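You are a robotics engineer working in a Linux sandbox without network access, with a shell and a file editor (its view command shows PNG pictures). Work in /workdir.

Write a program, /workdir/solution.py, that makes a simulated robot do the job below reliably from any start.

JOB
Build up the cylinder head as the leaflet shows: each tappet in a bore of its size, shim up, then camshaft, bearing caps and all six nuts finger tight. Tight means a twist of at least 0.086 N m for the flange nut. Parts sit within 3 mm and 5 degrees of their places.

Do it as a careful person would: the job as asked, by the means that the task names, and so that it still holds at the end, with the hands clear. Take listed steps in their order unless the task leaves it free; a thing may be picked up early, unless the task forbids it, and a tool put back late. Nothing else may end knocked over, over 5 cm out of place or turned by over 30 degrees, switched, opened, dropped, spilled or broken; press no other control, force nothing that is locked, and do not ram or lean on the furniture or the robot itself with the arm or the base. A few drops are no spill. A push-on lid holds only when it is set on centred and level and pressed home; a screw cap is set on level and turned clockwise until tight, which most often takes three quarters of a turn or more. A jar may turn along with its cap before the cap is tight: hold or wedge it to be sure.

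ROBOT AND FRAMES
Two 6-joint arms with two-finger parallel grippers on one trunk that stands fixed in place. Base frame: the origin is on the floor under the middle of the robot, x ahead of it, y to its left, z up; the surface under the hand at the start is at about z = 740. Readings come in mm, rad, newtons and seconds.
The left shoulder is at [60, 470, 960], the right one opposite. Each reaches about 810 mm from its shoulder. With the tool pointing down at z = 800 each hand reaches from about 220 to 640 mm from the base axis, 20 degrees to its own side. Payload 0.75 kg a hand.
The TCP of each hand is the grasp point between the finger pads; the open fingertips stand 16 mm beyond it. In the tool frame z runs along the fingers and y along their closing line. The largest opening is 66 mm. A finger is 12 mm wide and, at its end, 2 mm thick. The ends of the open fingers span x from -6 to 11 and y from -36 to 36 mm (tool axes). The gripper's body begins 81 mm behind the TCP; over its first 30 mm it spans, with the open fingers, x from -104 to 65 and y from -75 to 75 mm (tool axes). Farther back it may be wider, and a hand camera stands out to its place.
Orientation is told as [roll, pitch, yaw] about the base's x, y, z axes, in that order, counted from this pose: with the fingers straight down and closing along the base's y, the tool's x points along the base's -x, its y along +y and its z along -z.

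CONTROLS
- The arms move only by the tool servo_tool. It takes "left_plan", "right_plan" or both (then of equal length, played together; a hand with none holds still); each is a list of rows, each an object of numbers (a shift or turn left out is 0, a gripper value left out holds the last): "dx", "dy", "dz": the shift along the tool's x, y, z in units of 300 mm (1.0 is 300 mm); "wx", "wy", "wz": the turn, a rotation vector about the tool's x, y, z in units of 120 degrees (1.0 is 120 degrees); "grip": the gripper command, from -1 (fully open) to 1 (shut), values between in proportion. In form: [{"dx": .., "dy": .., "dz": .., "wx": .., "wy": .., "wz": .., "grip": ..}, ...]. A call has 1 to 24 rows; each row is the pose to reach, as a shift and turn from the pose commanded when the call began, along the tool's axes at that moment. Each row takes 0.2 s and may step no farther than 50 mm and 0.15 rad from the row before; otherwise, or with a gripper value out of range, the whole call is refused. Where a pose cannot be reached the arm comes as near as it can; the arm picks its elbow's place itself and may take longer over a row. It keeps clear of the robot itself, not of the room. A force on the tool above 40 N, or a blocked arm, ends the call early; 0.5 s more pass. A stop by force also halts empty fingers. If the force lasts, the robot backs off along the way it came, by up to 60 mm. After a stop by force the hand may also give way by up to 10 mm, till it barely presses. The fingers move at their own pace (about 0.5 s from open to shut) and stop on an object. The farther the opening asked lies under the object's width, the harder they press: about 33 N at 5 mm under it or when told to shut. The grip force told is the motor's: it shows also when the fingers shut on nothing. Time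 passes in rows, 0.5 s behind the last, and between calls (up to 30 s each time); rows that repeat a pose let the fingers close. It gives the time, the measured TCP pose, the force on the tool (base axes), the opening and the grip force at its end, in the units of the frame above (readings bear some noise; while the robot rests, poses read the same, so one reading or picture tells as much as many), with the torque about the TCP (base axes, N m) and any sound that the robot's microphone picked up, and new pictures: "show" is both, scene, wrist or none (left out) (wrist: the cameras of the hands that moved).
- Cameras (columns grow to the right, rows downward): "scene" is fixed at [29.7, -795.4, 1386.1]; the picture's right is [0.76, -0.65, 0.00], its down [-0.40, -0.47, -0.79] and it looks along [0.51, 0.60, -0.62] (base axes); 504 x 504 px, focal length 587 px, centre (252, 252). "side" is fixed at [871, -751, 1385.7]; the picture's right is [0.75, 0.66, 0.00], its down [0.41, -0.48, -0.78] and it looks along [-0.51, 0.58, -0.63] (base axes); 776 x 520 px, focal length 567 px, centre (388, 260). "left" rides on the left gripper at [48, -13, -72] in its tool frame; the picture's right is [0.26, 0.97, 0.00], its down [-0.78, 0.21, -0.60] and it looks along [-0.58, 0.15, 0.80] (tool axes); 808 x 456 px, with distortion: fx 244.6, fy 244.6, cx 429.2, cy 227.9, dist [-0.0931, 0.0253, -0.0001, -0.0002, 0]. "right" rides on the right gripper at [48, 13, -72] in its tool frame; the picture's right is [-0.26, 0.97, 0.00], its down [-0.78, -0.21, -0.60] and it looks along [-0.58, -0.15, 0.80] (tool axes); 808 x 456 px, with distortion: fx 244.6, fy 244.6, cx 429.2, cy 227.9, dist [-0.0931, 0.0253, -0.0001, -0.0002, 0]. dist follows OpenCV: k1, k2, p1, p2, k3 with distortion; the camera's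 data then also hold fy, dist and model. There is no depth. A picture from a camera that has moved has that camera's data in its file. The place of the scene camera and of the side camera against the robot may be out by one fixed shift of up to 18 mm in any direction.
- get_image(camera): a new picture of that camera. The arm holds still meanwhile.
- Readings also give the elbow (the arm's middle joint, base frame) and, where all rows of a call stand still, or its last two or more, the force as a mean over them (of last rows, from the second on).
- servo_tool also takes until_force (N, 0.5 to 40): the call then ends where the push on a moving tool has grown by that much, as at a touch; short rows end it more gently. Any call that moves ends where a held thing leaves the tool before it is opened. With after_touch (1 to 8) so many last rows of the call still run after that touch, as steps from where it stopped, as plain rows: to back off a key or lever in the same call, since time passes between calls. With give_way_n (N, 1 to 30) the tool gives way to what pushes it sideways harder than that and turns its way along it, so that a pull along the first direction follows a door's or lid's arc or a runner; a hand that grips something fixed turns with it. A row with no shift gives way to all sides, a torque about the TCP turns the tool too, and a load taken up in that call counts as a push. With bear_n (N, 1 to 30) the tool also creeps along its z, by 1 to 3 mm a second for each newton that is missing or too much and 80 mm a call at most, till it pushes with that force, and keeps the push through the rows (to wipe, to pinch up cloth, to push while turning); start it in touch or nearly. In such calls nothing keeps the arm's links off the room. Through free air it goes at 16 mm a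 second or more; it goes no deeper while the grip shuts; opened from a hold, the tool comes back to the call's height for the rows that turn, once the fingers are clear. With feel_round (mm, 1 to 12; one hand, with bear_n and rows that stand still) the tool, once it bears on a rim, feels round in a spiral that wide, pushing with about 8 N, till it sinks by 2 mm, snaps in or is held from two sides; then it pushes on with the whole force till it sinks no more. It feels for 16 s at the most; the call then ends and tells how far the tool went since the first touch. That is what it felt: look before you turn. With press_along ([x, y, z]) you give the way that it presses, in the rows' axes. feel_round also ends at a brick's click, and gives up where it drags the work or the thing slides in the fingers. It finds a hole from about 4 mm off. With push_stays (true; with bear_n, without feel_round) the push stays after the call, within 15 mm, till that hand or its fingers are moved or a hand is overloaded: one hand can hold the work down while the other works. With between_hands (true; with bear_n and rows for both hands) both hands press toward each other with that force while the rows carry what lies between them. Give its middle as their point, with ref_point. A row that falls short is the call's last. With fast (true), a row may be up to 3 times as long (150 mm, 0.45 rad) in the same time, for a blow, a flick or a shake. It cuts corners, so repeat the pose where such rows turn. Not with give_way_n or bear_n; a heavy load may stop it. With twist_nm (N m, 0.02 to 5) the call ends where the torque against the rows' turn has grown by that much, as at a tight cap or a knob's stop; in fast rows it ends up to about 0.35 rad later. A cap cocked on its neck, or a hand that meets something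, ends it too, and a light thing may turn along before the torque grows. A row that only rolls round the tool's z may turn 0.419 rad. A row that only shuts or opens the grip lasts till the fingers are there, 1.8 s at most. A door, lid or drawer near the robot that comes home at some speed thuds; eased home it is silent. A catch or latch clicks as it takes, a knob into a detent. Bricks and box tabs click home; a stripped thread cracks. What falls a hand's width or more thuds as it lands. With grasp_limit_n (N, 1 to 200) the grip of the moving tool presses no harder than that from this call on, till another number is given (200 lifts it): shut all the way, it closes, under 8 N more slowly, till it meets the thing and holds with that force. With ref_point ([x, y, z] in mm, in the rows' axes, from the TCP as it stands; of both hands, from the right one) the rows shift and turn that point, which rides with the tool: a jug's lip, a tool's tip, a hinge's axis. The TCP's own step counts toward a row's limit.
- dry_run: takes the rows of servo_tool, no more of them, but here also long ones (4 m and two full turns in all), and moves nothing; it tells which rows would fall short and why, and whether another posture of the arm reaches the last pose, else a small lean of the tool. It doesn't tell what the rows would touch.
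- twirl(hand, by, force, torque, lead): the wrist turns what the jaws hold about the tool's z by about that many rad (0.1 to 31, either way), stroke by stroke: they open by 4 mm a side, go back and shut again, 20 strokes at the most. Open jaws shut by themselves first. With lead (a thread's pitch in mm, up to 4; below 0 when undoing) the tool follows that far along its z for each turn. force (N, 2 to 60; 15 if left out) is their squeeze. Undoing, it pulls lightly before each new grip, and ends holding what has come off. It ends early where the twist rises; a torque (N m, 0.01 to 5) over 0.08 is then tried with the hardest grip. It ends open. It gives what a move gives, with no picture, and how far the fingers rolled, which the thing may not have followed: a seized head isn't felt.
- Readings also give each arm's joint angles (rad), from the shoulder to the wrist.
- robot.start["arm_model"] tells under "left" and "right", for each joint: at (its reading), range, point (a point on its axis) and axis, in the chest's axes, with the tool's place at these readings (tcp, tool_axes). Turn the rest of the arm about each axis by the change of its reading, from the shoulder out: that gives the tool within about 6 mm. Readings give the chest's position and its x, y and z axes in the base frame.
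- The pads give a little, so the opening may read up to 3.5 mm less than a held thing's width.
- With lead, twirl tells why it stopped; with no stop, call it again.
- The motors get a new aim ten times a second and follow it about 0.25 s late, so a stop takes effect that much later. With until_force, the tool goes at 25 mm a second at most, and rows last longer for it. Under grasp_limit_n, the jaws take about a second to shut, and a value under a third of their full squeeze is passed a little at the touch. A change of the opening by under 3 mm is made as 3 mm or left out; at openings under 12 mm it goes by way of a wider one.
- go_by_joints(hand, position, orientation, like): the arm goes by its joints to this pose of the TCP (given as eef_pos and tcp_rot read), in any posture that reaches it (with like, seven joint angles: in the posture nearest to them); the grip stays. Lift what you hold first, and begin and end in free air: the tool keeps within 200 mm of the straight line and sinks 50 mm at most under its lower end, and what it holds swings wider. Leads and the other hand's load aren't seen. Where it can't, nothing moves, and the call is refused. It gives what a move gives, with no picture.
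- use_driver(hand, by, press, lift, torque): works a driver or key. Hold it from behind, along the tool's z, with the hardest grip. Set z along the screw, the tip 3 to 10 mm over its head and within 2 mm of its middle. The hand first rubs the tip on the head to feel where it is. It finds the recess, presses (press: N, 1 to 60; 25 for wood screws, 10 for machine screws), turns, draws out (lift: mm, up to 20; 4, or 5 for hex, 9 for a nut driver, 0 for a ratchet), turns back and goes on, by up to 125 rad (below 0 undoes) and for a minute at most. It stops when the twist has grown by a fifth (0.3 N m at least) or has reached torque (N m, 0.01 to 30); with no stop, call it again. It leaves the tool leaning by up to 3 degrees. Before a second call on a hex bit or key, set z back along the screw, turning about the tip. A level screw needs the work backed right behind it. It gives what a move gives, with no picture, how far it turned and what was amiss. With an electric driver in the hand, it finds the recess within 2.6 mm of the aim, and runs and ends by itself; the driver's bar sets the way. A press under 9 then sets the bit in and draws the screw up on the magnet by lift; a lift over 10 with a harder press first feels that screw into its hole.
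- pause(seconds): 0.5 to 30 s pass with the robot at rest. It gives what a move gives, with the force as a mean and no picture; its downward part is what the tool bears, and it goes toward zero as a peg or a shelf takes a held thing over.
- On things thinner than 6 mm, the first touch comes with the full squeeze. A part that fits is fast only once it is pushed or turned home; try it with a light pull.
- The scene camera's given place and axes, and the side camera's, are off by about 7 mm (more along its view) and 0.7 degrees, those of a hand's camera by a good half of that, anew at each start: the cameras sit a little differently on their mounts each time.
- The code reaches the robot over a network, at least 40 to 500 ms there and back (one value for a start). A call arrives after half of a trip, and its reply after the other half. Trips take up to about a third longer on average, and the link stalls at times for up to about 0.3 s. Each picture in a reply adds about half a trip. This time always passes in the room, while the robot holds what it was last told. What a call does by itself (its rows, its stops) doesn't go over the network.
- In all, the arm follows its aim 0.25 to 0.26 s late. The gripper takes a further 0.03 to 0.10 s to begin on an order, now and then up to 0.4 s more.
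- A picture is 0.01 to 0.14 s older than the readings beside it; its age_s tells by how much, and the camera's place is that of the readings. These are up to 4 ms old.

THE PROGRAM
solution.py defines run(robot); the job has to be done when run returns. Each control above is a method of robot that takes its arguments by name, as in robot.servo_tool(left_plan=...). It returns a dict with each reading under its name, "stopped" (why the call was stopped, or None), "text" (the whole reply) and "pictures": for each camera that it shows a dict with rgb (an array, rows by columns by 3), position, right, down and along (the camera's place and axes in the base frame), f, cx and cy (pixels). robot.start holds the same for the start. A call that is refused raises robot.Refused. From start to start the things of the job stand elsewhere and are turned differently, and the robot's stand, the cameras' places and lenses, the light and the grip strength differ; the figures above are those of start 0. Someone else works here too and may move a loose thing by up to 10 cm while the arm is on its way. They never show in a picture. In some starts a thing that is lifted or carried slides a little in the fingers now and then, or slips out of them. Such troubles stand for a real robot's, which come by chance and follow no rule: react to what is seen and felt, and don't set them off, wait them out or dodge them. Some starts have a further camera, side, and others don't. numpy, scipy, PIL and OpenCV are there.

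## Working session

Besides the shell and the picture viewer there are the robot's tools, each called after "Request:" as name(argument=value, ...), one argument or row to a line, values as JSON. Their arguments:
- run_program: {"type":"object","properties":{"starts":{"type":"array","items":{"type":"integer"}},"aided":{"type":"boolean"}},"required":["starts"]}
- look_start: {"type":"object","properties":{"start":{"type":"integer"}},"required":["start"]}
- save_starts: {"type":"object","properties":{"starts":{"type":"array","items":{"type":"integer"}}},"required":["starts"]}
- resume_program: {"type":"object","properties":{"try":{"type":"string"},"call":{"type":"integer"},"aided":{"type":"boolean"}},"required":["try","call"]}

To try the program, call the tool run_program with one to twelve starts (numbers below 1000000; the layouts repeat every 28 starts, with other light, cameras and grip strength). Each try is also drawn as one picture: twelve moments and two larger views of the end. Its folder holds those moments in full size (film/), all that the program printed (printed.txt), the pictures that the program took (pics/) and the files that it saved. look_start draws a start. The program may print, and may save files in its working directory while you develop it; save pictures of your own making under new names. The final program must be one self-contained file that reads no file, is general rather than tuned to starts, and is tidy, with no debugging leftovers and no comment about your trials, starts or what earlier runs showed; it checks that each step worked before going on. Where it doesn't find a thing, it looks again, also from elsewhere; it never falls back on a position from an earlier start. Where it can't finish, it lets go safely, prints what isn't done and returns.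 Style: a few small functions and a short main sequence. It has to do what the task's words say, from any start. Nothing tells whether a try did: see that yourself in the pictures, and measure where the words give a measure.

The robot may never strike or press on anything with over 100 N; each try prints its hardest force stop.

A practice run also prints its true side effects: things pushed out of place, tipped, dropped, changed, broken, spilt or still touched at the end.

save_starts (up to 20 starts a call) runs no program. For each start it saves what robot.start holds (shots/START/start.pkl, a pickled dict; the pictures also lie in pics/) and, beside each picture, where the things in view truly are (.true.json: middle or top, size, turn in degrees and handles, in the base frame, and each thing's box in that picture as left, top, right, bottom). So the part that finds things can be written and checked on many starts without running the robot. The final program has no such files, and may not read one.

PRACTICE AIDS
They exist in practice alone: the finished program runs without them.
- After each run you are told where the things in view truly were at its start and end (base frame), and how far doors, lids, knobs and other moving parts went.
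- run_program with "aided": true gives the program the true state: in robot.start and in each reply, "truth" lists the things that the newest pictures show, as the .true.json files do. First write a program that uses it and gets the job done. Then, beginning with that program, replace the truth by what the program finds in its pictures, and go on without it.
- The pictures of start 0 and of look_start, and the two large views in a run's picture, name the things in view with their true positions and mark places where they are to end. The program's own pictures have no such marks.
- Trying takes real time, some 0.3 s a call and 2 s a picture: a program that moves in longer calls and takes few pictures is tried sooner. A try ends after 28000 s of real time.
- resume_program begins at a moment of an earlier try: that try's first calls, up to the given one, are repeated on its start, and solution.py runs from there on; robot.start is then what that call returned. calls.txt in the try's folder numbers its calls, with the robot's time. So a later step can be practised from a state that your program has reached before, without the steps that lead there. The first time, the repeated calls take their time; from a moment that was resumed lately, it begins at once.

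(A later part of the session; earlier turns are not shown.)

```bash
cd /workdir && cat src/3_vision.py src/5_parts.py
```

```text
# ---------------------------------------------------------------- vision

STANDING, SEATED = [0.004, 0.004, 0.2, 8, 8, 2], [0.03, 0.03, 0.1, 3, 3, 5]
LOOSE, IN_HAND = [0.1, 0.1, 0.1, 6, 6, 6], [0.02, 0.04, 0.02, 2, 0.7, 2]


class View:
    """A picture with its camera's pose and the things (shape, pose) that may block its sight."""

    def __init__(self, picture, camera, blinds=()):
        self.rgb, self.camera, self.blinds = picture["rgb"], camera, list(blinds)
        self.focal = np.array([picture["f"], picture.get("fy", picture["f"])])
        self.centre = np.array([picture["cx"], picture["cy"]]) - 0.5
        self.lens = picture.get("dist", np.zeros(5))
        self.size = np.array(self.rgb.shape[1::-1])
        self.cache = {}

    def pixels(self, points):
        """Where points of the base frame appear; far outside if they are out of sight."""
        local = carried(inverse(self.camera), points)
        flat = local[..., :2] / np.maximum(local[..., 2:], 1)
        square = (flat ** 2).sum(-1, keepdims=True)
        flat = flat * (1 + square * (self.lens[0] + square * self.lens[1]))
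        return np.where((local[..., 2:] > 15) & (square < 4.4), flat * self.focal + self.centre, -99)

    def grey(self, colour):
        if colour not in self.cache:
            self.cache[colour] = cv2.GaussianBlur(colour(self.rgb.astype(np.float32)), (0, 0), 0.6)
        return self.cache[colour]

    def slopes(self, colour, blur):
        """The way in which the picture gets brighter, with strong edges all counted alike."""
        if (colour, blur) not in self.cache:
            grey = cv2.GaussianBlur(self.grey(colour), (0, 0), blur)
            slopes = np.dstack([cv2.Sobel(grey, -1, 1, 0), cv2.Sobel(grey, -1, 0, 1)]) * (blur / 3.2)
            slopes /= length(slopes)[..., None] + 25
            self.cache[colour, blur] = np.pad(slopes[1:-1, 1:-1], ((1, 1), (1, 1), (0, 0)))
        return self.cache[colour, blur]

    def shows(self, points, own=None):
        """Which points are in the picture and not behind anything but their own shape."""
        pixels = self.pixels(points)
        seen = ((pixels > 3) & (pixels < self.size - 4)).all(1)
        for shape, frame in self.blinds:
            local = carried(inverse(frame), np.r_[points[seen], self.camera[None, :3, 3]])
            if shape is not own and np.all((local.max(0) > shape.low) & (local.min(0) < shape.high)):
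                seen[seen] = ~shape.hides(local[:-1], local[-1], 0.5)
        return seen

    def edges(self, shape, frame, blind=True):
        """The visible samples: points, pixels, the way to the brighter side, and whether that is known."""
        eye = carried(inverse(frame), self.camera[:3, 3])
        rows = shape.samples(eye)
        rows = rows[(unit(eye - rows[:, :3]) * rows[:, 9:12]).sum(1) > 0.08]
        if shape.colour is not not_black:
            rows = rows[~shape.hides(rows[:, :3], eye)]
        if blind:
            rows = rows[self.shows(carried(frame, rows[:, :3]), shape)]
        pixels, along, inward = (self.pixels(carried(frame, rows[:, :3] + 0.1 * step))
                                 for step in (0, rows[:, 3:6], rows[:, 6:9]))
        normals = unit((along - pixels)[:, ::-1] * [-1, 1])
        flipped = ((inward - pixels) * normals).sum(1) * np.where(rows[:, 12] < 0, -1, 1) < 0
        return rows[:, :3], pixels, np.where(flipped[:, None], -normals, normals), rows[:, 12] != 0


def seek(grey, pixels, normals, signed, reach):
    """How far along its normal each sample's edge lies in the picture, and how strong it is."""
    steps = np.arange(-reach - 1, reach + 1.01, 0.5)
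    profile = 0
    for aside in (-1, 0, 1):
        spots = (pixels + aside * normals[:, ::-1] * [-1, 1])[:, None] + steps[:, None] * normals[:, None]
        profile += cv2.remap(grey, spots.astype(np.float32), None, cv2.INTER_LINEAR, borderMode=cv2.BORDER_REPLICATE) / 3
    rise = profile[:, 2:] - profile[:, :-2]
    rise = np.where(signed[:, None], rise, np.abs(rise))
    before, middle, after, steps = rise[:, :-2], rise[:, 1:-1], rise[:, 2:], steps[2:-2]
    peaks = (middle >= after) & (middle > before) & (middle > 4)
    merit = peaks * np.sqrt(np.abs(middle)) * np.exp(-0.7 * (steps / reach) ** 2)
    top = np.arange(len(pixels)), merit.argmax(1)
    bend = np.minimum(before[top] - 2 * middle[top] + after[top], -1e-6)
    return steps[top[1]] + np.clip((before[top] - after[top]) / bend, -1, 1) / 4, middle[top] * peaks[top]


class Match(namedtuple("Match", "count share frame")):
    """How many of a shape's visible samples, and what share of them, lie on edges in this pose."""

    @property
    def score(self):
        return self.count * self.share

    @property
    def evidence(self):
        """By how many the count exceeds what chance would give."""
        return self.count * (1 - 0.35 / max(self.share, 0.01))


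def best(matches):
    return max(matches, key=lambda match: match.score)


def fit(sights, guess, spread, reaches=(6, 4, 3, 2, 2), pivot=np.eye(4)):
    """Moves a pose till the edges lie on those of the pictures; sights are pairs (view, shape).

    spread tells how far it may turn about and shift along the pivot's axes, which ride with the shape.
    A seventh unknown takes up how far blur lets all bright faces bleed into the dark.
    """
    start, drift, stiffness = guess @ pivot, np.zeros(7), np.diag(0.5 / np.square([*spread, 0.15]))
    for reach in reaches:
        frames = start @ [from_six(drift[:6] + way) for way in np.eye(7, 6, -1) * 1e-4] @ inverse(pivot)
        rows = []
        for view, shape in sights:
            points, pixels, normals, signed = view.edges(shape, frames[0])
            if len(points) < 8:
                return Match(0, 0.0, guess)
            rates = ((view.pixels(carried(frames[1:], points)) - pixels) * normals).sum(2) * 1e4
            rows.append(np.r_[seek(view.grey(shape.colour), pixels, normals, signed, reach), rates, [signed]])
        (gaps, strength), rates = np.split(np.hstack(rows), [2])
        step = np.zeros(7)
        for _ in range(6):
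            trusted = rates * np.minimum(strength / 20, 1) / (1 + ((gaps - step @ rates) * 4 / reach) ** 2)
            step = np.linalg.solve(trusted @ rates.T + stiffness, trusted @ gaps - stiffness @ drift)
        drift[:6] += step[:6]
    found = (strength > 6) & (np.abs(gaps - step @ rates) < 1)
    return Match(found.sum(), found.mean(), start @ from_six(drift[:6]) @ inverse(pivot))


def sweep(view, shape, frames, span, step, spread, tries):
    """Shifts these poses over a level grid and fits the shape where it matches best; the best comes first."""
    ticks = np.arange(-span, span + 0.1, step)
    grid = np.stack(np.meshgrid(ticks, ticks, [0]), -1)[:, :, 0]
    pitch = step * view.focal[0] / length(frames[0][:3, 3] - view.camera[:3, 3])
    slopes, merits = view.slopes(shape.colour, round(np.clip(0.6 * pitch, 1, 3), 1)), []
    for frame in frames:
        points, _, normals, signed = view.edges(shape, frame, blind=False)
        chosen = np.flatnonzero(signed)[::1 + signed.sum() // 64]
        merit = np.zeros(grid.shape[:2])
        for point, normal in zip(carried(frame, points[chosen]), normals[chosen]):
            rise = cv2.remap(slopes, view.pixels(point + grid).astype(np.float32), None, cv2.INTER_LINEAR) @ normal
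            merit += rise * np.abs(rise) / len(chosen)
        merits.append(merit)
    merit, which = np.max(merits, axis=0), np.argmax(merits, axis=0)
    peaks = np.argwhere((merit >= cv2.dilate(merit, np.ones((5, 5)))) & (merit > 0))
    peaks = sorted(map(tuple, peaks), key=lambda peak: -merit[peak])[:tries]
    reaches = (int(1.5 * pitch) + 3, 4, 3, 2, 2)
    guesses = [shift(grid[peak]) @ frames[which[peak]] for peak in peaks] or frames[:1]
    matches = [fit([(view, shape)], guess, spread, reaches, pose(guess[:3, :3].T, shape.middle)) for guess in guesses]
    return sorted(matches, key=lambda match: -match.score)


def refind(view, shape, guesses, spread):
    """Finds a thing close to one of these poses; it counts as tipped only if that matches clearly better."""
    pivot = pose(guesses[0][:3, :3].T, shape.middle)
    plain = best([fit([(view, shape)], guess, spread, pivot=pivot) for guess in guesses]
                 + sweep(view, shape, guesses, 9, 1.5, spread, 2))
    if plain.share > 0.85:
        return plain
    tips = [turn(tilt * DEG * turn(way * DEG * Z)[:3, 0]) for tilt in (0, 10, 20, 30) for way in range(0, 360, 30)]
    tipped = sweep(view, shape, guesses[0] @ pivot @ tips[11:] @ inverse(pivot), 12, 1.5, LOOSE, 4)[0]
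    return tipped if tipped.score > 1.25 * plain.score else plain


def find_in_hand(view, shape, guess, spread, pivot):
    """Finds a part that may have slid between the pads, or turned about their closing line (the pivot's y)."""
    plain = fit([(view, shape)], guess, spread, (8, 5, 3, 2, 2), pivot)
    turns = [turn(angle * DEG * Y) for angle in range(-48, 49, 4)]
    rough = sweep(view, shape, guess @ pivot @ turns @ inverse(pivot), 10.5, 1.5, LOOSE, 4)[0]
    slip = from_six(to_six(inverse(guess @ pivot) @ rough.frame @ pivot) * [0, 1, 0, 1, 0, 1])
    slid = fit([(view, shape)], guess @ pivot @ slip @ inverse(pivot), spread, pivot=pivot)
    return slid if slid.score > 1.15 * plain.score else plain

# ---------------------------------------------------------------- parts

PAD = np.array([3.0, 0.0, 13.0])

Hold = namedtuple("Hold", "tool width cost")
Rest = namedtuple("Rest", "frame yaws step")
Seat = namedtuple("Seat", "kind frame")


class Kind(namedtuple("Kind", "name shape spins holds rolls rests entry aim leeway")):
    """A sort of part.

    spins: the turns that leave it as it is; holds: the ways to take it; rolls: more holds, to turn it over;
    rests: the ways it can lie, the usual one first. The rest are heights over its seat: where it enters
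    its guide, where it is to be let go, and by how much it may fall short of that.
    """


class Part:
    def __init__(self, kind, frame):
        self.kind, self.frame, self.seat = kind, frame, None

    @property
    def middle(self):
        return carried(self.frame, self.kind.shape.middle)

    @property
    def fallen(self):
        return self.kind is not CAMSHAFT and bool(lean(self.frame) > 35 * DEG)

    def spread(self, usual):
        return LOOSE if self.kind is CAMSHAFT else usual


def spins(count):
    return np.array([turn(2 * np.pi * index / count * Z) for index in range(count)])


def pinches(width, lowest, azimuth=0.0, middle=0.0, cost=0.0):
    """Holds from above at all tilts, with the fingertips that far over the part's foot."""
    holds = []
    for tilt in np.arange(-40, 71, 5):
        tool = shift(middle) @ pointing(azimuth, tilt * DEG) @ shift(-PAD)
        tool = raised(tool, lowest - carried(tool, [[7.8, 0, FINGERTIP], [-1.5, 0, FINGERTIP]])[:, 2].min())
        holds.append(Hold(tool, width, cost + abs(tilt) / 200 + max(abs(tilt) - 20, 0) / 50))
    return holds


def rolls(width, point, closing, cost=0.0):
    """Holds on a point of a part from all round a closing line, which is the y of that pose."""
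    return [Hold(shift(point) @ closing @ pointing(0, tilt * DEG) @ shift(-PAD), width, cost)
            for tilt in range(0, 360, 10)]


def lobe_holds():
    """Holds on the lobe at the camshaft's balance point; with its nose slanting away from the hand it would slip."""
    holds = []
    for roll, azimuth, tilt in itertools.product(range(-180, 180, 10), (0, np.pi), range(-35, 36, 5)):
        askew = (roll + 30) * DEG
        ahead, behind = np.maximum(np.array([16.3, -16.3]) * np.cos(askew) + 7, 16.4)
        depth = np.clip(16.3 * np.sin(askew) + 2, 3.5, 7)
        lobe = shift(BORE_SIDE * X) @ turn(roll * DEG * X) @ shift([0, (ahead - behind) / 2, -depth])
        if not 0.4 < np.sin(askew) < 0.7:
            holds.append(Hold(lobe @ pointing(azimuth, tilt * DEG) @ shift(-PAD), ahead + behind,
                              abs(tilt) / 75 + abs(np.sin(2 * askew)) / 2.5))
    return holds


def rest(height, axis, angle, yaws, step):
    """The part turned about a level axis and lifted till it just lies on a top."""
    return Rest(shift(height * Z) @ turn(angle * DEG * axis), np.radians(yaws), step)


def tappet(name, radius):
    holds = pinches(2 * radius, 16) + pinches(2 * radius, 20, cost=0.6)
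    rests = [rest(0, X, 0, [0], 3), rest(radius, Y, 90, range(0, 360, 15), 3), rest(27, X, 180, [0], 3)]
    return Kind(name, tappet_shape(radius), spins(72), holds, rolls(2 * radius, 13.5 * Z, np.eye(4)), rests,
                BORE_DEPTH, 8, 4)


LARGE, SMALL = tappet("large tappet", 16.5), tappet("small tappet", 14)
CAMSHAFT = Kind("camshaft", camshaft_shape(), spins(1), lobe_holds(), [],
                [rest(height, X, 0, range(0, 180, 4), 6) for height in (38, 21)], 14, 1.5, 10)
CAP = Kind("bearing cap", cap_shape(), spins(2),
           sum((pinches(15.8, 10, np.pi / 2, -back * Y, back / 100) for back in (0, 12, 24)), []), [],
           [rest(0, X, 0, range(0, 180, 12), 3.5)], 32.4, 2, 26)
NUT = Kind("flange nut", nut_shape(), spins(6), pinches(13.3, 3.2), [], [rest(0, X, 0, [0, 20, 40], 2)], 12.4, 7, 2.5)
KINDS = LARGE, SMALL, CAMSHAFT, CAP, NUT

SEATS = ([Seat(LARGE, shift([saddle + BORE_SIDE, 0, -BORE_DEPTH])) for saddle in SADDLES]
         + [Seat(SMALL, shift([saddle - BORE_SIDE, 0, -BORE_DEPTH])) for saddle in SADDLES]
         + [Seat(CAMSHAFT, shift(SADDLE_TOP * Z))]
         + [Seat(CAP, shift([saddle, 0, SADDLE_TOP])) for saddle in SADDLES]
         + [Seat(NUT, shift([saddle, way * STUD_SIDE, SADDLE_TOP + 20])) for way in (-1, 1) for saddle in SADDLES])
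```

```bash
cd /workdir && cat src/4_arm.py; cat dev/dbg.py; cat dev/lab.py | head -60; cat dev/br.sh dev/dt.sh dev/py dev/ed.py dev/sheet.py dev/p3.py dev/p1.py
```

```text
# ---------------------------------------------------------------- arms

UPPER_ARM, FOREARM, HAND = np.array([59.55, 0.0, 300.0]), 300.0, 199.8
EASY_REACH, FULL_REACH = 585.0, 600.0
JOINT_AXES = (Z, Y, Y, Z, Y, Z)
LOWEST = np.array([-2.9, -1.7, 0.42, -2.9, 0.25, -2.9])
HIGHEST = np.array([2.9, 1.21, 3.0, 2.9, 2.1, 2.9])
ARM_WEIGHTS, SHOULDER_LIFTS = np.array([20.4, 11.9, 3.9]), 12.2
OFFSET_SPREAD = np.array([1.5, 0.6, 0.8, 3.0, 1.5, 2.5]) * DEG


def links(shoulder, angles):
    """The frames of the six joints, and last that of the tool."""
    frames = [shift(shoulder)]
    for angle, axis, arm in zip(angles, JOINT_AXES, (0, 0, UPPER_ARM, 0, FOREARM * Z, 0)):
        frames.append(frames[-1] @ shift(arm) @ turn(angle * axis))
    return frames[1:] + [frames[-1] @ shift(HAND * Z)]


def joint_rates(shoulder, angles, point):
    """How the tool turns and how its point shifts with each joint."""
    frames = links(shoulder, angles)
    axes = np.array([frame[:3, :3] @ axis for frame, axis in zip(frames, JOINT_AXES)])
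    return np.c_[axes, np.cross(axes, [point - frame[:3, 3] for frame in frames[:6]])].T


def joint_angles(shoulder, tool):
    """The joint angles for one tool pose or many; the elbow comes out straight where it is out of reach."""
    wrist = tool[..., :3, 3] - HAND * tool[..., :3, 2] - shoulder
    upper, crank = length(UPPER_ARM), np.arctan2(UPPER_ARM[0], UPPER_ARM[2])
    bend = np.arccos(np.clip((length(wrist) ** 2 - upper ** 2 - FOREARM ** 2) / (2 * upper * FOREARM), -1, 1))
    waist = np.arctan2(wrist[..., 1], wrist[..., 0])
    lift = (np.arctan2(length(wrist[..., :2]), wrist[..., 2])
            - np.arctan2(FOREARM * np.sin(bend), upper + FOREARM * np.cos(bend)) - crank)
    forearm = Rotation.from_euler("ZY", np.stack([waist, lift + bend + crank], -1))
    rest = forearm.inv().as_matrix() @ tool[..., :3, :3]
    return np.stack([waist, lift, bend + crank, np.arctan2(rest[..., 1, 2], rest[..., 0, 2]), lean(rest),
                     np.arctan2(rest[..., 2, 1], -rest[..., 2, 0])], -1)


def camera_pose(picture):
    axes = np.transpose([picture["right"], picture["down"], picture["along"]])
    return pose(Rotation.from_matrix(axes).as_matrix(), picture["position"])


class Arm:
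    """One arm. Its poses are true ones: the readings, corrected by the joints' learnt offsets."""

    def __init__(self, robot, side):
        self.robot, self.side = robot, side
        self.way = 1 if side == "left" else -1
        self.shoulder = np.array([60.0, 470.0 * self.way, 960.0])
        self.offsets, self.weight = np.zeros(6), 0.0
        self.load = self.hold = self.grasp = None
        self.parking = shift([330, 430 * self.way, 1030]) @ pointing(0, 20 * DEG)
        self.read(robot.start)
        self.command, self.astray = self.reading, False
        self.mount = inverse(self.reading) @ camera_pose(robot.start["pictures"][side])

    def read(self, reply):
        rotation = Rotation.from_euler("xyz", reply[self.side + "_tcp_rot"]).as_matrix()
        self.reading = pose(rotation, reply[self.side + "_eef_pos"]) @ DOWN
        self.motors = joint_angles(self.shoulder, self.reading)
        self.opening = reply[self.side + "_grip_width"]
        self.reply = reply
        if self.load:
            self.load.frame = self.tool @ inverse(self.grasp)

    @property
    def tool(self):
        return links(self.shoulder, self.motors + self.offsets)[-1]

    @property
    def lag(self):
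        return joint_angles(self.shoulder, self.command) - self.motors

    def motors_for(self, tool):
        return joint_angles(self.shoulder, tool) - self.offsets

    def room(self, tool):
        """How far the joints stay from their limits in this pose; below zero it is out of reach."""
        motors = self.motors_for(tool)
        return np.minimum(motors - LOWEST, HIGHEST - motors).min(-1)

    def drawn_in(self, tool, reach=FULL_REACH):
        """The pose, brought as much nearer to the shoulder as the wrist needs to be within that reach."""
        wrist = tool[:3, 3] - HAND * tool[:3, 2] - self.shoulder
        excess = length(wrist[:2]) - np.sqrt(reach ** 2 - wrist[2] ** 2)
        return shift(-max(excess, 0) * unit(wrist * [1, 1, 0])) @ tool

    def torque(self, motors):
        """The N m that upper arm, forearm, hand and load put on the shoulder."""
        frames = links(self.shoulder, motors)
        reaches = np.diff([frame[:3, 3] @ frames[0][:3, 0] for frame in frames[::2]])
        return reaches @ (ARM_WEIGHTS + self.weight) / 1000

    def leads(self, motors):
        """By how much the joints' commands have to lead them: to bear arm and load, and to overcome friction."""
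        torque = self.torque(motors)
        sag, friction = [0, -3.46 * torque, -7 - self.weight / 3, 0, -2, 0], [3, 13.3 + 1.05 * torque, 10, 5, 6, 5]
        return np.array([sag, friction]) / 1000

    def spared(self, path):
        """The path as the arm can go it: where the shoulder is too weak to rise, the elbow lifts the hand outward."""
        result = [self.motors]
        for motors in path:
            if motors[1] < result[-1][1] and self.torque(motors) > SHOULDER_LIFTS:
                *_, wrist, tool = links(self.shoulder, motors)
                forearm = (wrist - links(self.shoulder, [motors[0], *result[-1][1:]])[2])[:3, 3]
                outward = np.sqrt(FOREARM ** 2 - forearm[2] ** 2) - length(forearm[:2])
                motors = joint_angles(self.shoulder, shift(outward * unit(forearm * [1, 1, 0])) @ tool)
            result.append(motors)
        return np.array(result[1:])

    def send(self, commands, openings=None):
        """Plays a row for each commanded pose, and more rows where a step is too long."""
        plan, last = [], self.command
        for command, opening in zip(commands, openings or itertools.repeat(None)):
            step = to_six(inverse(last) @ command)
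            count = 1 + int(max(length(step[:3]) / 0.145, length(step[3:]) / 48))
            plan += [(last @ from_six(step * (index + 1) / count), opening) for index in range(count)]
            last = command
        while plan:
            rows = []
            for frame, opening in plan[:24]:
                step = to_six(inverse(self.command) @ frame) / np.repeat([120 * DEG, 300], 3)
                rows.append(dict(zip(("wx", "wy", "wz", "dx", "dy", "dz"), step.tolist())))
                if opening is not None:
                    rows[-1]["grip"] = float(np.clip(1 - opening / 33, -1, 1))
            self.read(self.robot.servo_tool(**{self.side + "_plan": rows}))
            self.command, plan = frame, plan[24:]
            trace("send", self.side, len(rows), "at", self.tool[:3, 3].round(1), "e", (self.lag * 1000).round(), "q", (self.motors * 1000).round(), "w", self.opening, "F", self.reply[self.side + "_wrist_force"], self.reply["stopped"] or "", level=2) #D
            if self.reply["stopped"]:
                self.command, self.astray = self.reading, True
                raise Trouble(self.reply["stopped"])

    def follow(self, path, openings=None):
        """Runs through motor angles; each command leads its joint by what gravity and friction take."""
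        if np.any(path < LOWEST - 0.4) or np.any(path > HIGHEST + 0.4):
            raise Trouble("the way is out of reach")
        path = np.clip(self.spared(path), LOWEST - 0.08, HIGHEST + [0.08, 0, 0.08, 0.08, 0.08, 0.08])
        commands, way = [], 0
        for motors, step in zip(path, np.diff([self.motors, *path], axis=0)):
            way = np.clip(step / 0.001, -1, 1) if step.any() else way
            sag, friction = self.leads(motors)
            commands.append(links(self.shoulder, motors + sag + way * friction)[-1])
        self.send(commands, openings)

    def arc(self, start, end):
        """The motor angles on the way from one pose to another when all joints turn evenly."""
        start, end = self.motors_for(start), self.motors_for(end)
        count = 1 + int(max(np.abs(end - start) / [0.07, 0.02 if self.weight else 0.07, 0.1, 0.12, 0.12, 0.13]))
        return np.linspace(start, end, count + 1)[1:]

    def line(self, start, end, pace):
        """The motor angles on the straight way from one pose to another, so many mm apart."""
        step = to_six(inverse(start) @ end)
        count = 1 + int(max(length(step[3:]), 200 * length(step[:3])) / pace)
        parts = np.linspace(0, 1, count + 1)[1:]
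        return self.motors_for(np.array([self.drawn_in(start @ from_six(step * part)) for part in parts]))

    def folding(self, aside, slope, lift):
        """The motor angles while the arm swings aside, folds the hand in under the forearm and slowly rises."""
        waist, roll = self.motors[0] + aside, np.copysign(np.pi / 2, self.motors[5])
        swung = [waist, *self.motors[1:5], roll]
        low, high = ([waist, angle, np.pi / 2 + slope - angle, 0, HIGHEST[4], roll] for angle in (self.motors[1], lift))
        return np.r_[np.linspace(self.motors, swung, 16), np.linspace(swung, low, 12), np.linspace(low, high, 32)]

    def swing(self, tool):
        self.follow(self.arc(self.tool, tool))

    def slide(self, tool, pace=6.0):
        self.follow(self.line(self.tool, tool, pace))

    def jump(self, tool):
        """Goes to a pose by the robot's own means, after which the commanded pose is known."""
        motors, = self.spared([self.motors_for(tool)])
        target = links(self.shoulder, motors + self.leads(motors)[0])[-1]
        angles = Rotation.from_matrix((target @ DOWN)[:3, :3]).as_euler("xyz")
        like = np.insert(motors * np.where([1, 0, 0, 1, 0, 1], -self.way, 1), 2, 0)
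        try:
            self.read(self.robot.go_by_joints(hand=self.side, position=target[:3, 3].tolist(),
                                              orientation=angles.tolist(), like=like.tolist()))
        except self.robot.Refused as refusal:
            raise Trouble(refusal) from None
        self.astray = bool(self.reply["stopped"])
        self.command = self.reading if self.astray else target

    def grip(self, opening, rows=1):
        self.send([self.command] * rows, [opening] * rows)

    def let_go(self, opening):
        """Stops pressing and bearing, then opens the fingers."""
        self.load, self.weight = None, 0.0
        self.follow(np.array([self.motors] * 4), [None, None, opening, opening])

    def slack(self):
        """The lags between which the joints stick."""
        sag, friction = self.leads(self.motors)
        return np.array([np.minimum(sag - friction, self.lag), np.maximum(sag + friction, self.lag)])

    def nudge(self, miss, point, slack):
        """Shifts a point of the tool by a little, taking up the slack, which is put right by what happens."""
        rates = joint_rates(self.shoulder, self.motors + self.offsets, carried(self.tool, point))
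        response, step, before = np.linalg.inv(rates)[:, 3:], np.zeros(3), self.motors
        for _ in range(20):
            lag = self.lag + response @ step
            step += 0.5 * (miss - rates[3:] @ (lag - np.clip(lag, *slack)))
        lag = self.lag + response @ step * min(1, (4 + length(miss)) / length(step))
        self.send([links(self.shoulder, self.motors + np.maximum(lag, -0.1))[-1]] * 2)
        slack[0] = np.where(self.motors < before - 0.001, self.lag, np.minimum(slack[0], self.lag))
        slack[1] = np.where(self.motors > before + 0.001, self.lag, np.maximum(slack[1], self.lag))

    def centre(self, goal, point, within):
        """Brings a point of the tool over the goal."""
        slack = self.slack()
        for _ in range(5):
            miss = goal - carried(self.tool, point)
            trace("centre", miss, level=1) #D
            if length(miss[:2]) < within or miss[2] > 1.5:
                break
            self.nudge(np.clip(miss, [-9, -9, -2], [9, 9, 0]), point, slack)

    def lower(self, goal, point, guided=0.0):
        """Lowers a point of the tool to the goal, or till it rests on something.

        Over the last stretch the part is guided: there it doesn't steer, and on the guide's rim it feels round.
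        """
        slack, push, aside, feels = self.slack(), 0.0, 0, 0
        height = carried(self.tool, point)[2] - goal[2]
        while height > 0.5:
            step, steering = min(height, 2 if height > guided - 4 else 5), height > guided - 2
            if guided and abs(height - guided - 1) < 3 and push > 4 + 0.7 * self.weight and feels < 20:
                feels += 1
                step, aside = 0.4, 0.45 * np.sqrt(feels) * turn(2.4 * feels * Z)[:3, 0]
            elif push > 9 + self.weight:
                break
            miss = np.clip(goal + aside - carried(self.tool, point), -2, 2) * steering
            self.nudge(np.r_[miss[:2], -step], point, slack)
            before, height = height, carried(self.tool, point)[2] - goal[2]
            push = max(push + step - (before - height), 0) if before - height < 1.2 else push / 2
            trace("lower", carried(self.tool, point) - goal, "push", float(push), feels, level=1) #D

    def stroke(self, nut, hold, start, end):
        """The motor angles while the hand turns clockwise about a nut, from one angle to another."""
        angles = np.linspace(start, end, 2 + int(abs(end - start) / 0.135))[1:]
        return self.motors_for(np.array([nut @ turn(-angle * Z) @ hold for angle in angles]))

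    def ratchet(self, nut, hold, feeling):
        """Opens, goes back, shuts and turns a nut by a sixth; when feeling, tells whether it stayed put."""
        back = [*self.stroke(nut, hold, SIXTH, SIXTH)] * 2 + [*self.stroke(nut, hold, SIXTH, 0)]
        ahead = back[-1:] * 2 + ([] if feeling else [*self.stroke(nut, hold, 0, SIXTH)])
        self.follow(np.array(back + ahead), [None, 24] + [None] * (len(back) - 1) + [0] + [None] * len(ahead))
        narrowest = self.opening
        for start in np.arange(3 * feeling) * SIXTH / 3:
            self.follow(self.stroke(nut, hold, start, start + SIXTH / 3))
            narrowest = min(narrowest, self.opening)
            trace("fine", self.opening, self.reply[self.side + "_moment"], level=1) #D
            if self.opening > narrowest + 0.7:
                return True
        return False

    def bearing(self, point):
        return np.arctan2(*(point - self.shoulder)[1::-1])

    def vantage(self, target, distance, tilt=25 * DEG, swerve=0.0, spin=0.0):
        """A pose that shows the target from that far, or from as near as the arm reaches."""
        for lower in np.arange(0, 1, 0.05):
            tool = pointing(self.bearing(target) + swerve, tilt - lower) @ turn(spin * Z)
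            tool = shift(target - carried(tool, self.mount[:3, 3] + distance * unit(Z - 0.3 * X))) @ tool
            tool = self.drawn_in(tool, EASY_REACH)
            if self.room(tool) > 0.05:
                return tool
        raise Trouble("no place to look from")

    def view(self):
        picture = self.robot.get_image(camera=self.side)["pictures"][self.side]
        return View(picture, self.tool @ self.mount, [(finger_shape(self.opening), self.tool)])

    def find_mount(self):
        """Learns how the camera sits on the hand from the outlines of the fingers."""
        sights = []
        for opening in (30, 66):
            self.grip(opening, 2)
            view = self.view()
            view.camera, view.blinds = self.mount, []
            sights.append((view, finger_shape(self.opening)))
        match = best(fit(sights, shift(offset), [0.01, 0.01, 0.01, 4, 4, 4], (16, 8, 4, 2, 2))
                     for offset in 4 * np.r_[np.eye(3), -np.eye(3)])
        trace("mount", self.side, to_six(match.frame), match[:2]) #D
        self.mount = inverse(match.frame) @ self.mount


class Gauge:
    """Finds the head's place and the offsets of both arms' joints from all sights of the head."""

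    def __init__(self, arms, head):
        self.arms, self.head, self.sights = arms, head, []

    def add(self, arm, seen):
        self.sights.append((arm, arm.motors, inverse(arm.tool) @ seen))
        for _ in range(3 if len(self.sights) < 12 else 1):
            self.refine()

    def refine(self):
        stiffness = 1 / np.r_[OFFSET_SPREAD, OFFSET_SPREAD, 1, 300, 300, 3] ** 2
        matrix = np.diag(stiffness)
        pull = -stiffness * np.r_[self.arms[0].offsets, self.arms[1].offsets, 0, 0, 0, self.head[2, 3] - DECK]
        for arm, motors, seen in self.sights:
            tool = links(arm.shoulder, motors + arm.offsets)[-1]
            point, error = tool[:3, 3], self.head @ inverse(tool @ seen)
            miss = np.r_[to_six(error)[:3], carried(error, point) - point]
            rates, first = np.zeros((6, 16)), 6 * self.arms.index(arm)
            rates[:, first:first + 6] = joint_rates(arm.shoulder, motors + arm.offsets, point)
            rates[:, 12] = -np.r_[Z, np.cross(Z, point - self.head[:3, 3])]
            rates[3:, 13:] = -np.eye(3)
            weights = 1 / (np.repeat([0.15 * DEG, 0.5], 3) * max(1, length(seen[:3, 3]) / 150)) ** 2
            if len(self.sights) > 8:
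                weights /= 1 + miss ** 2 @ weights / 30
            matrix += rates.T * weights @ rates
            pull += rates.T * weights @ miss
        step = np.linalg.solve(matrix, pull)
        for arm, change in zip(self.arms, (step[:6], step[6:12])):
            arm.offsets = arm.offsets + change
        self.head = upright(self.head[:3, 3] + step[13:], heading(self.head) + step[12])

import pickle as _pickle, time as _time, os as _os
np.set_printoptions(precision=2, suppress=True, linewidth=250)
_LOG = open("trace.txt", "w") if _os.path.exists("solution.py") and "runs" in _os.getcwd() else None
_STATE = dict(calls=0, t0=_time.time(), time=0, pics=0)
def _plain(x):
    if isinstance(x, (float, np.floating)): return round(float(x), 2)
    if isinstance(x, np.integer): return int(x)
    if isinstance(x, np.ndarray): return "[" + " ".join("%g" % round(float(v), 1) for v in x.ravel()) + "]"
    if isinstance(x, (tuple, list)): return type(x)(_plain(v) for v in x) if type(x) in (tuple, list) else x
    return x
def trace(*a, level=0):
    if _LOG:
        print(f"[{_STATE['calls']} {_STATE['time']:.0f}s c{_time.process_time():.0f}]" + "  " * level, *[_plain(x) for x in a], file=_LOG, flush=True)
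class Spy:
    def __init__(s, robot): s.robot, s.start, s.Refused, s.truth = robot, robot.start, robot.Refused, robot.start.get("truth")
    def __getattr__(s, name):
        if _STATE["calls"] > _STATE.get("last", 1e9) + 100: raise SystemExit("too many calls")
        def call(**kw):
            r = getattr(s.robot, name)(**kw); _STATE["calls"] += 1; _STATE["time"] = r.get("time", _STATE["time"])
            if r.get("truth"): s.truth = _STATE["truth"] = r["truth"]
            if r.get("pictures"): _STATE["pics"] = _STATE["calls"]
            if any("reach" in k for k in r): trace("!! reach", [k for k in r if "reach" in k])
            if r.get("stopped"): trace("!! stopped", r["stopped"])
            if "sound" in r.get("text", "") or "heard" in r.get("text", ""): trace("!! sound", [l for l in r["text"].split("\n") if "sound" in l or "heard" in l])
            return r
        return call
def deviation(a, b): return (to_six(inverse(a) @ b) * [57.3, 57.3, 57.3, 1, 1, 1]).round(1)
def tilt_of(h): return round(np.degrees(np.arctan2(-h.tool[2,0],-h.tool[2,2])))
def versus(part):
    c = carried(part.frame, (part.kind.shape.low + part.kind.shape.high) / 2)
    t = [t for t in _STATE.get("truth") or [] if t["name"] == part.kind.name]
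    if not t: return ""
    t = min(t, key=lambda t: length(t["centre"] - c))
    return "TRUE %s yaw %s tilt %s off %s" % (t["centre"], t["yaw"], t["tilt"], (c - t["centre"]).round(1))
def keep(tag, view, arm, job, part=None, match=None, **more):
    d = dict(tag=tag, call=_STATE["calls"], jpg=cv2.imencode(".png", view.rgb)[1], camera=view.camera, focal=view.focal, centre=view.centre, lens=view.lens,
             tool=arm.tool, opening=arm.opening, side=arm.side, head=job.scene.head, cradle=job.scene.cradle, parts=[(KINDS.index(p.kind) if 0 else p.kind.name, p.frame) for p in job.scene.parts],
             kind=part and part.kind.name, guess=part and part.frame, frame=match and match.frame, truth=_STATE.get("truth"), more=more)
    with open("views%02d.pkl" % (_STATE["calls"] // 150), "ab") as f: _pickle.dump(d, f)
def kept(folder, lo=0, hi=9999):
    import glob
    out = []
    for name in sorted(glob.glob(folder + "/views*.pkl")):
      with open(name, "rb") as f:
        while True:
            try: d = _pickle.load(f)
            except EOFError: break
            if not lo <= d.get("call", 0) <= hi: continue
            v = View(dict(rgb=cv2.imdecode(d["jpg"], 1), f=d["focal"][0], fy=d["focal"][1], cx=d["centre"][0] + .5, cy=d["centre"][1] + .5, dist=d["lens"]), d["camera"])
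            if "tool" in d: v.blinds = [(finger_shape(d["opening"]), d["tool"])]
            if "parts" in d: v.blinds += [(HEAD, d["head"])] + [(KIND[n].shape, F) for n, F in d["parts"]]
            v.info = d; out.append(v)
    return out
def drawn(view, items, k=1, box=None):
    im = cv2.resize(view.rgb[..., ::-1], None, fx=k, fy=k, interpolation=cv2.INTER_CUBIC)
    for shape, frame in items:
        for p in view.edges(shape, frame)[1]:
            cv2.circle(im, tuple((((p + .5) * k - .5) * 16).round().astype(int).tolist()), 12 if k < 2 else 20, (255, 0, 255), -1, cv2.LINE_AA, 4)
    if box is not None:
        c = np.clip(view.pixels(np.array(box[0], float)), box[1], view.size - box[1]); x0, y0 = ((c - box[1]) * k).astype(int); n = int(2 * box[1] * k)
        im = im[y0:y0 + n, x0:x0 + n].copy()
    return im
KIND = {k.name: k for k in KINDS}
def save(job, name):
    d = dict(arms=[{k: getattr(a, k) for k in ("offsets", "command", "mount", "astray")} for a in job.arms], head=job.scene.head, cradle=job.scene.cradle, job={k: getattr(job, k) for k in ("last_seen", "lost")}, firsts=[(k.name, f) for k, f in job.scene.first_places],
             parts=[{**vars(p), "kind": p.kind.name, "seat": next((i for i, s in enumerate(SEATS) if s is p.seat), None)} for p in job.scene.parts], calls=_STATE["calls"])
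    _pickle.dump(d, open("%s.pkl" % name, "wb")); trace("SAVED", name, _STATE["calls"])
def load(robot, path):
    d = _pickle.load(open(path, "rb"))
    robot.start.setdefault("pictures", {})
    for s in ("left", "right"): robot.start["pictures"].setdefault(s, dict(right=X, down=Y, along=Z, position=Z))
    job = Job(robot); arms = job.arms; _STATE["calls"] = d["calls"]
    for a, v in zip(arms, d["arms"]): vars(a).update(v)
    job.scene.head = d["head"]; job.scene.cradle = d["cradle"]; vars(job).update(d["job"]); job.scene.first_places = [(KIND[k], f) for k, f in d["firsts"]]
    for v in d["parts"]:
        p = Part(KIND[v["kind"]], v["frame"]); vars(p).update({**v, "kind": p.kind, "seat": None if v["seat"] is None else SEATS[v["seat"]]}); job.scene.parts.append(p)
    return job
def _troubled(job, trouble):
    _STATE["troubles"] = _STATE.get("troubles", 0) + 1
    r = job.arms[0].robot.get_image(camera="scene")
    if _STATE["troubles"] > _STATE.get("most", 12) or _STATE["calls"] > _STATE.get("last", 2000): raise SystemExit("too many troubles")
Job.troubled = _troubled
def things(truth, name):
    return sorted({tuple(t["centre"]): t for t in truth if name in t["name"]}.values(), key=lambda t: t["centre"])
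# brief trace: sh br.sh RUN from to [extra-exclude]
sh /workdir/dev/tr.sh $1 "^[0-9]* *(send|before|find_head|cross|centre|lower |cradle|locate|in hand|head |shut|mount|offsets|SAVED|grasp|found${4:+|$4})" 400 | awk -v a=${2:-0} -v b=${3:-99999} '$1>=a && $1<=b' | sed 's/TRUE \[\([^]]*\)\] yaw [^ ]* tilt \([^ ]*\) off.*/T[\1] \2/; s/\.0\([],]\)/\1/g; s/stopped in row.*hand): //; s/; the commanded.*//' | cut -c1-120
# detailed trace: sh dt.sh RUN from to [exclude]
sh /workdir/dev/tr.sh $1 "${4:-xxxx}" 400 | awk -v a=$2 -v b=$3 '$1>=a && $1<=b' | sed 's/  */ /g; s/send \(.\)[a-z]* /\1/; s/\.0\([],]\)/\1/g; s/stopped in row.*hand): //; s/; the commanded.*//; s/, / /g' | cut -c1-135
#!/bin/sh
cd /workdir/dev; PYTHONPATH=/workdir/dev:$PYTHONPATH exec python3 "$@"
def sub(f,a,b):
    import glob
    f=glob.glob('/workdir/src/%s_*.py'%f)[0] if isinstance(f,int) else f
    s=open(f).read(); assert s.count(a)==1,(f,s.count(a),a); open(f,'w').write(s.replace(a,b))
def cut(f,start,end,b):
    import glob
    f=glob.glob('/workdir/src/%s_*.py'%f)[0] if isinstance(f,int) else f
    s=open(f).read(); assert s.count(start)==1,(f,s.count(start),start); i=s.index(start); j=s.index(end,i+1) if end else len(s); open(f,'w').write(s[:i]+b+s[j:])
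import sys,glob; sys.path.insert(0,'/workdir/dev')
from core import *
def sheet(run,calls,out,k=3,half=70,draw=True):
    ims=[]
    for v in kept('/workdir/runs/'+run):
        d=v.info
        if d['call'] in calls and d['kind']:
            K=KIND[d['kind']];F=d['frame']
            im=drawn(v,[(K.shape,F)] if draw else [],k,(carried(F,(K.shape.low+K.shape.high)/2),half));cv2.putText(im,'%s %d'%(d['tag'],d['call']),(5,15),0,.5,(0,255,255));ims.append(im)
    while len(ims)%3: ims.append(ims[0]*0)
    cv2.imwrite(out,np.vstack([np.hstack(ims[i:i+3]) for i in range(0,len(ims),3)]))
if __name__=='__main__': sheet(sys.argv[1],eval(sys.argv[2]),'/workdir/tmp/z.png',*map(eval,sys.argv[3:]))
from p1 import *
def cam_scene(s):
    S=scene(s)
    for seat in SEATS[:6]:
        p=next(p for p in S.parts if p.kind is seat.kind and not p.seat);p.frame=S.head@seat.frame;p.seat=seat
    return S,next(p for p in S.parts if p.kind is CAMSHAFT)
def desc(tool,F):
    d=tool[:3,2];ax=F[:3,0];return 't%d r%d'%(round(np.degrees(np.arcsin(d@ax))),round(np.degrees(np.arctan2(d@np.cross(ax,Z),-d[2]))))
if __name__=='__main__':
  for s in map(int,sys.argv[1:]):
    S,part=cam_scene(s)
    if 'R' in os.environ: part.frame=S.head@SEATS[6].frame@turn(float(os.environ['R'])*DEG*X)
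    t0=time.time();txt=''
    try:
        for k in range(5):
            arm,h,stops=S.plan(part,SEATS[6]);st=S.choose_stop(arm,part,h,stops);p,q=part.frame@h.tool,st.frame@h.tool
            e=S.effort(arm,np.array([p,q]),h.width,part);arm.weight=13
            m0=arm.motors_for(p);m1=arm.motors_for(arm.drawn_in(raised(q,50)))
            txt+=' | %s %s->%s e%.1f,%.1f T%.1f,%.1f rise%.2f'%(arm.side[0],desc(p,part.frame),desc(q,st.frame).split()[1],*e,arm.torque(m0),arm.torque(m1),m0[1]-m1[1]);arm.weight=0
            txt+=' lean%d'%round(np.degrees(lean(st.frame)))
            if lean(st.frame)<.01: break
            part.frame=raised(st.frame,-4)
    except Trouble: txt+='XXX'
    print(s,S.head[:2,3].round(),txt,'%.0fs'%(time.time()-t0),flush=True)
from core import *
import os,pickle,sys,time,core
lay=pickle.load(open('/workdir/tmp/layouts2.pkl','rb'))
class FA(Arm):
    def __init__(s,side):
        s.side=side;s.way=1 if side=='left' else -1;s.shoulder=np.array([60.,470*s.way,960]);s.offsets=np.zeros(6);s.load=None;s.weight=0
def scene(s,dx=0):
    H,th=lay[s];H=upright([H[0,3]+dx,H[1,3],DECK],90*DEG if H.shape!=(4,4) else heading(H))
    S=Scene([FA('left'),FA('right')],H)
    for t in th:
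        k=KIND[t['name']]
        if k is CAMSHAFT:
            F=upright(t['centre'],np.radians(t['yaw']+180))@shift(-20.2*X)@turn(np.radians({1:126,4:-33}.get(s,0))*X)
            S.cradle=upright([*F[:2,3],PLATE],heading(F)) if t['centre'][2]>775 else upright([H[0,3]-167,H[1,3]-10,PLATE],90*DEG)
        else: F=upright([*t['centre'][:2],744],np.radians(t['yaw']))
        S.parts.append(Part(k,F));S.first_places.append((k,F))
    return S
def route(S,part,seat):
    txt=''
    try:
        for k in range(5):
            arm,h,stops=S.plan(part,seat);p=S.choose_stop(arm,part,h,[Stop(part.frame,0,0)]).frame@h.tool
            st=S.choose_stop(arm,part,h,stops);q=st.frame@h.tool
            txt+='%s%d'%(arm.side[0],tilt_of(h))
            if part.fallen or seat.kind is CAMSHAFT: txt+='[%d,%d]'%tuple(round(180-np.degrees(lean(f))) for f in(p,q))
            e=S.effort(arm,np.array([p,q]),h.width,part).max()
            if e>.6: txt+='(%.1f)'%e
            l=np.degrees(lean(st.frame));txt+='/%d'%round(l) if l>1 else ''
            if st.guided: break
            part.frame=st.frame;txt+='d' if part.frame[2,3]>800 else 'c' if abs(part.frame[2,3]-751)<1 else 't'
    except Trouble: txt+='XXX'
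    return txt
if __name__=='__main__':
  for s in map(int,sys.argv[1:]):
    S=scene(s);o=[];t0=time.time()
    for seat in SEATS[:int(os.environ.get('N',16))]:
        w=(S.head@seat.frame)[:3,3]
        part=min((p for p in S.parts if p.kind is seat.kind and not p.seat),key=lambda p:length(p.middle-w))
        txt=route(S,part,seat)
        part.frame=S.head@seat.frame;part.seat=seat
        if seat.kind is NUT:
            part.frame=raised(part.frame,7.5)
            try: a,h,az=S.plan_strokes(part);txt+='%s%d'%(a.side[0].upper(),tilt_of(h))
            except Trouble: txt+='YYY'
            part.frame=raised(part.frame,-7.5)
        o.append(txt)
    print(s,S.head[:2,3].round(),' '.join(o),'%.0fs'%(time.time()-t0),flush=True)
```

```bash
cd /workdir && ls runs | tail -20; cat dev/tr.sh; nproc; free -g | head -2; df -h /workdir | tail -1
```

```text
022_start16
022_start24
022_start7
023_start0
023_start16
023_start24
023_start7
024_start0
024_start1
024_start21
024_start23
024_start4
024_start9
025_start1
026_start1
026_start21
026_start23
026_start25
026_start4
026_start9
cut -c1-${3:-170} /workdir/runs/$1*/trace.txt | sed 's/^\[\([0-9]*\) [^]]*\]/\1/' | grep -Ev "${2:-send|settle}"
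2
               total        used        free      shared  buff/cache   available
Mem:               3           0           3           0           0           3
/dev/vda        252G  2.3G   79G   3% /
```

```bash
cd /workdir && sh dev/br.sh 024_start1 | head -90
```

```text
71 PLAN large tappet [331.9 224.2 741.8] left 2.04 tilt 45
88 STOP seat [397 -173.9 804.1] lean 0.0 hand 45.0
102 lowered [0.4 -1 -0.1 0.3 -0.2 1.5]
105 inspect (60, 0.83) [0.1 0 0 0.2 -0.2 -0.1] T[400, -176, 811] 0
105 PLAN large tappet [405.2 282.9 742.2] left 1.22 tilt 20
124 STOP seat [396.6 -81.9 804.1] lean 0.0 hand 20.0
137 lowered [-0.2 0.1 0.2 -0.2 -0.5 0]
140 inspect (72, 1.0) [0.2 0.2 -0 -0.2 0.5 -0.2] T[400, -84, 811] 0
140 PLAN large tappet [343.6 293.7 742.7] left 1.11 tilt -10
157 STOP seat [396.3 10.1 804.1] lean 0.0 hand 10.0
173 lowered [-0.3 0.1 -0.1 0.1 0.2 -1.3]
176 inspect (68, 0.94) [-0.4 0 -0.1 0.1 -0.1 -1.6] T[400, 8, 811] 0
176 PLAN small tappet [456.2 202.1 740.4] left 2.18 tilt -5
195 STOP relay [363.3 17.9 811.4] lean 0.0 hand 5.0
202 TROUBLE the small tappet has slid in the fingers
203 PLAN small tappet [363.2 20.2 816] right 1.09 tilt -5
203 STOP relay [363.3 17.9 811.4] lean 0.0 hand 13.51
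219 lowered [0.5 0.9 -0.1 -0.7 0.6 0.5]
221 PLAN small tappet [364.1 17.5 811.9] right 1.1 tilt -5
236 STOP seat [397.2 -226.1 804.1] lean 0.0 hand 5.0
252 lowered [0.1 0.2 0 -0.3 -0.1 -0.4]
255 inspect (63, 0.88) [-0 -0.5 169.2 -0.1 0.4 -0.8] T[400, -228, 811] 0
255 PLAN small tappet [394.5 212.9 740.3] left 2.17 tilt -5
272 STOP relay [363.3 17.9 811.4] lean 0.0 hand 5.0
278 TROUBLE the small tappet has slid in the fingers
279 PLAN small tappet [363.1 20.4 815.7] right 1.09 tilt -5
279 STOP relay [363.3 17.9 811.4] lean 0.0 hand 13.53
293 lowered [-0.4 0.4 -0.3 -0.5 0.9 -0.3]
295 PLAN small tappet [362.2 17.7 811.6] right 1.1 tilt -5
309 STOP seat [396.8 -134.1 804.1] lean 0.0 hand 5.0
313 TROUBLE the small tappet has slid in the fingers
314 PLAN small tappet [395.5 -136.4 835.2] right 1.02 tilt -5
314 STOP seat [396.8 -134.1 804.1] lean 0.0 hand 12.16
347 lowered [2.2 0.2 -1.8 2 0.5 4.5]
347 TROUBLE the small tappet would not go down
348 PLAN small tappet [397.1 -136.2 808.8] right 1.02 tilt -5
348 STOP seat [396.8 -134.1 804.1] lean 0.0 hand 12.16
367 lowered [2.3 1.4 -0.2 1 1.1 5.1]
367 TROUBLE the small tappet would not go down
368 PLAN small tappet [398 -135.3 809.2] right 1.02 tilt -5
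368 STOP seat [396.8 -134.1 804.1] lean 0.0 hand 12.16
387 TROUBLE the small tappet has slid in the fingers
388 PLAN small tappet [396.9 -132.1 808.9] right 1.02 tilt -5
388 STOP relay [430.2 -233.9 811.4] lean 0.0 hand 0.81
405 lowered [-0.1 0.2 -0.1 -0.2 -0.3 1.1]
407 PLAN small tappet [431 -233.6 812] right 1.02 tilt -5
421 STOP seat [396.8 -134.1 804.1] lean 0.0 hand 5.0
430 TROUBLE the small tappet has slid in the fingers
431 PLAN small tappet [397.1 -138.2 818.3] right 1.05 tilt -10
431 STOP seat [396.8 -134.1 804.1] lean 0.0 hand 17.97
453 lowered [1.8 3 -0.2 0.8 0.7 5.2]
453 TROUBLE the small tappet would not go down
454 PLAN small tappet [397.7 -134.7 809.1] right 1.02 tilt -5
454 STOP seat [396.8 -134.1 804.1] lean 0.0 hand 17.97
473 TROUBLE the small tappet has slid in the fingers
474 PLAN small tappet [396.4 -130.9 809.5] right 1.02 tilt -5
474 STOP relay [430.2 -233.9 811.4] lean 0.0 hand 2.93
489 lowered [-0.1 0.2 0.2 0.5 -0.7 1]
491 PLAN small tappet [430.9 -232.7 812.2] right 1.02 tilt -5
504 STOP seat [396.8 -134.1 804.1] lean 0.0 hand 5.0
518 lowered [0.6 -0.1 0 -0.3 -0 0.3]
521 inspect (68, 0.94) [0.1 0 -0 -0 -0.1 -1.1] T[400, -136, 811] 0
521 PLAN small tappet [465.6 271.7 740.9] left 1.31 tilt 10
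537 STOP seat [396.5 -42.1 804.1] lean 0.0 hand 10.0
557 TROUBLE the small tappet has slid in the fingers
558 PLAN small tappet [397 -41.5 805.9] right 1.08 tilt -5
558 STOP relay [363.3 17.9 811.4] lean 0.0 hand 21.04
571 lowered [0 -0.1 -0.2 1.1 -1 0.2]
573 PLAN small tappet [364 16.9 812.3] right 1.12 tilt 15
589 STOP seat [396.5 -42.1 804.1] lean 0.0 hand 15.0
605 lowered [0.1 -0 0.4 -0.5 0.7 -0.1]
608 inspect (71, 0.99) [-0.4 -0.5 0 0.6 0.1 -0.7] T[400, -44, 811] 0
608 PLAN camshaft [539.1 -163.9 760] right 3.27 tilt -180
623 !! stopped the arm was blocked
623 TROUBLE the arm was blocked
626 PLAN camshaft [528.5 -170.5 797.8] right 3.28 tilt -180
626 STOP seat [396.7 -108 841.8] lean 120.0 hand 10.0
627 !! stopped the arm was blocked
627 TROUBLE the arm was blocked
630 PLAN camshaft [497.5 -192 809.2] right 3.28 tilt -180
630 STOP seat [396.7 -108 841.8] lean 120.0 hand 10.0
631 !! stopped the arm was blocked
631 TROUBLE the arm was blocked
```

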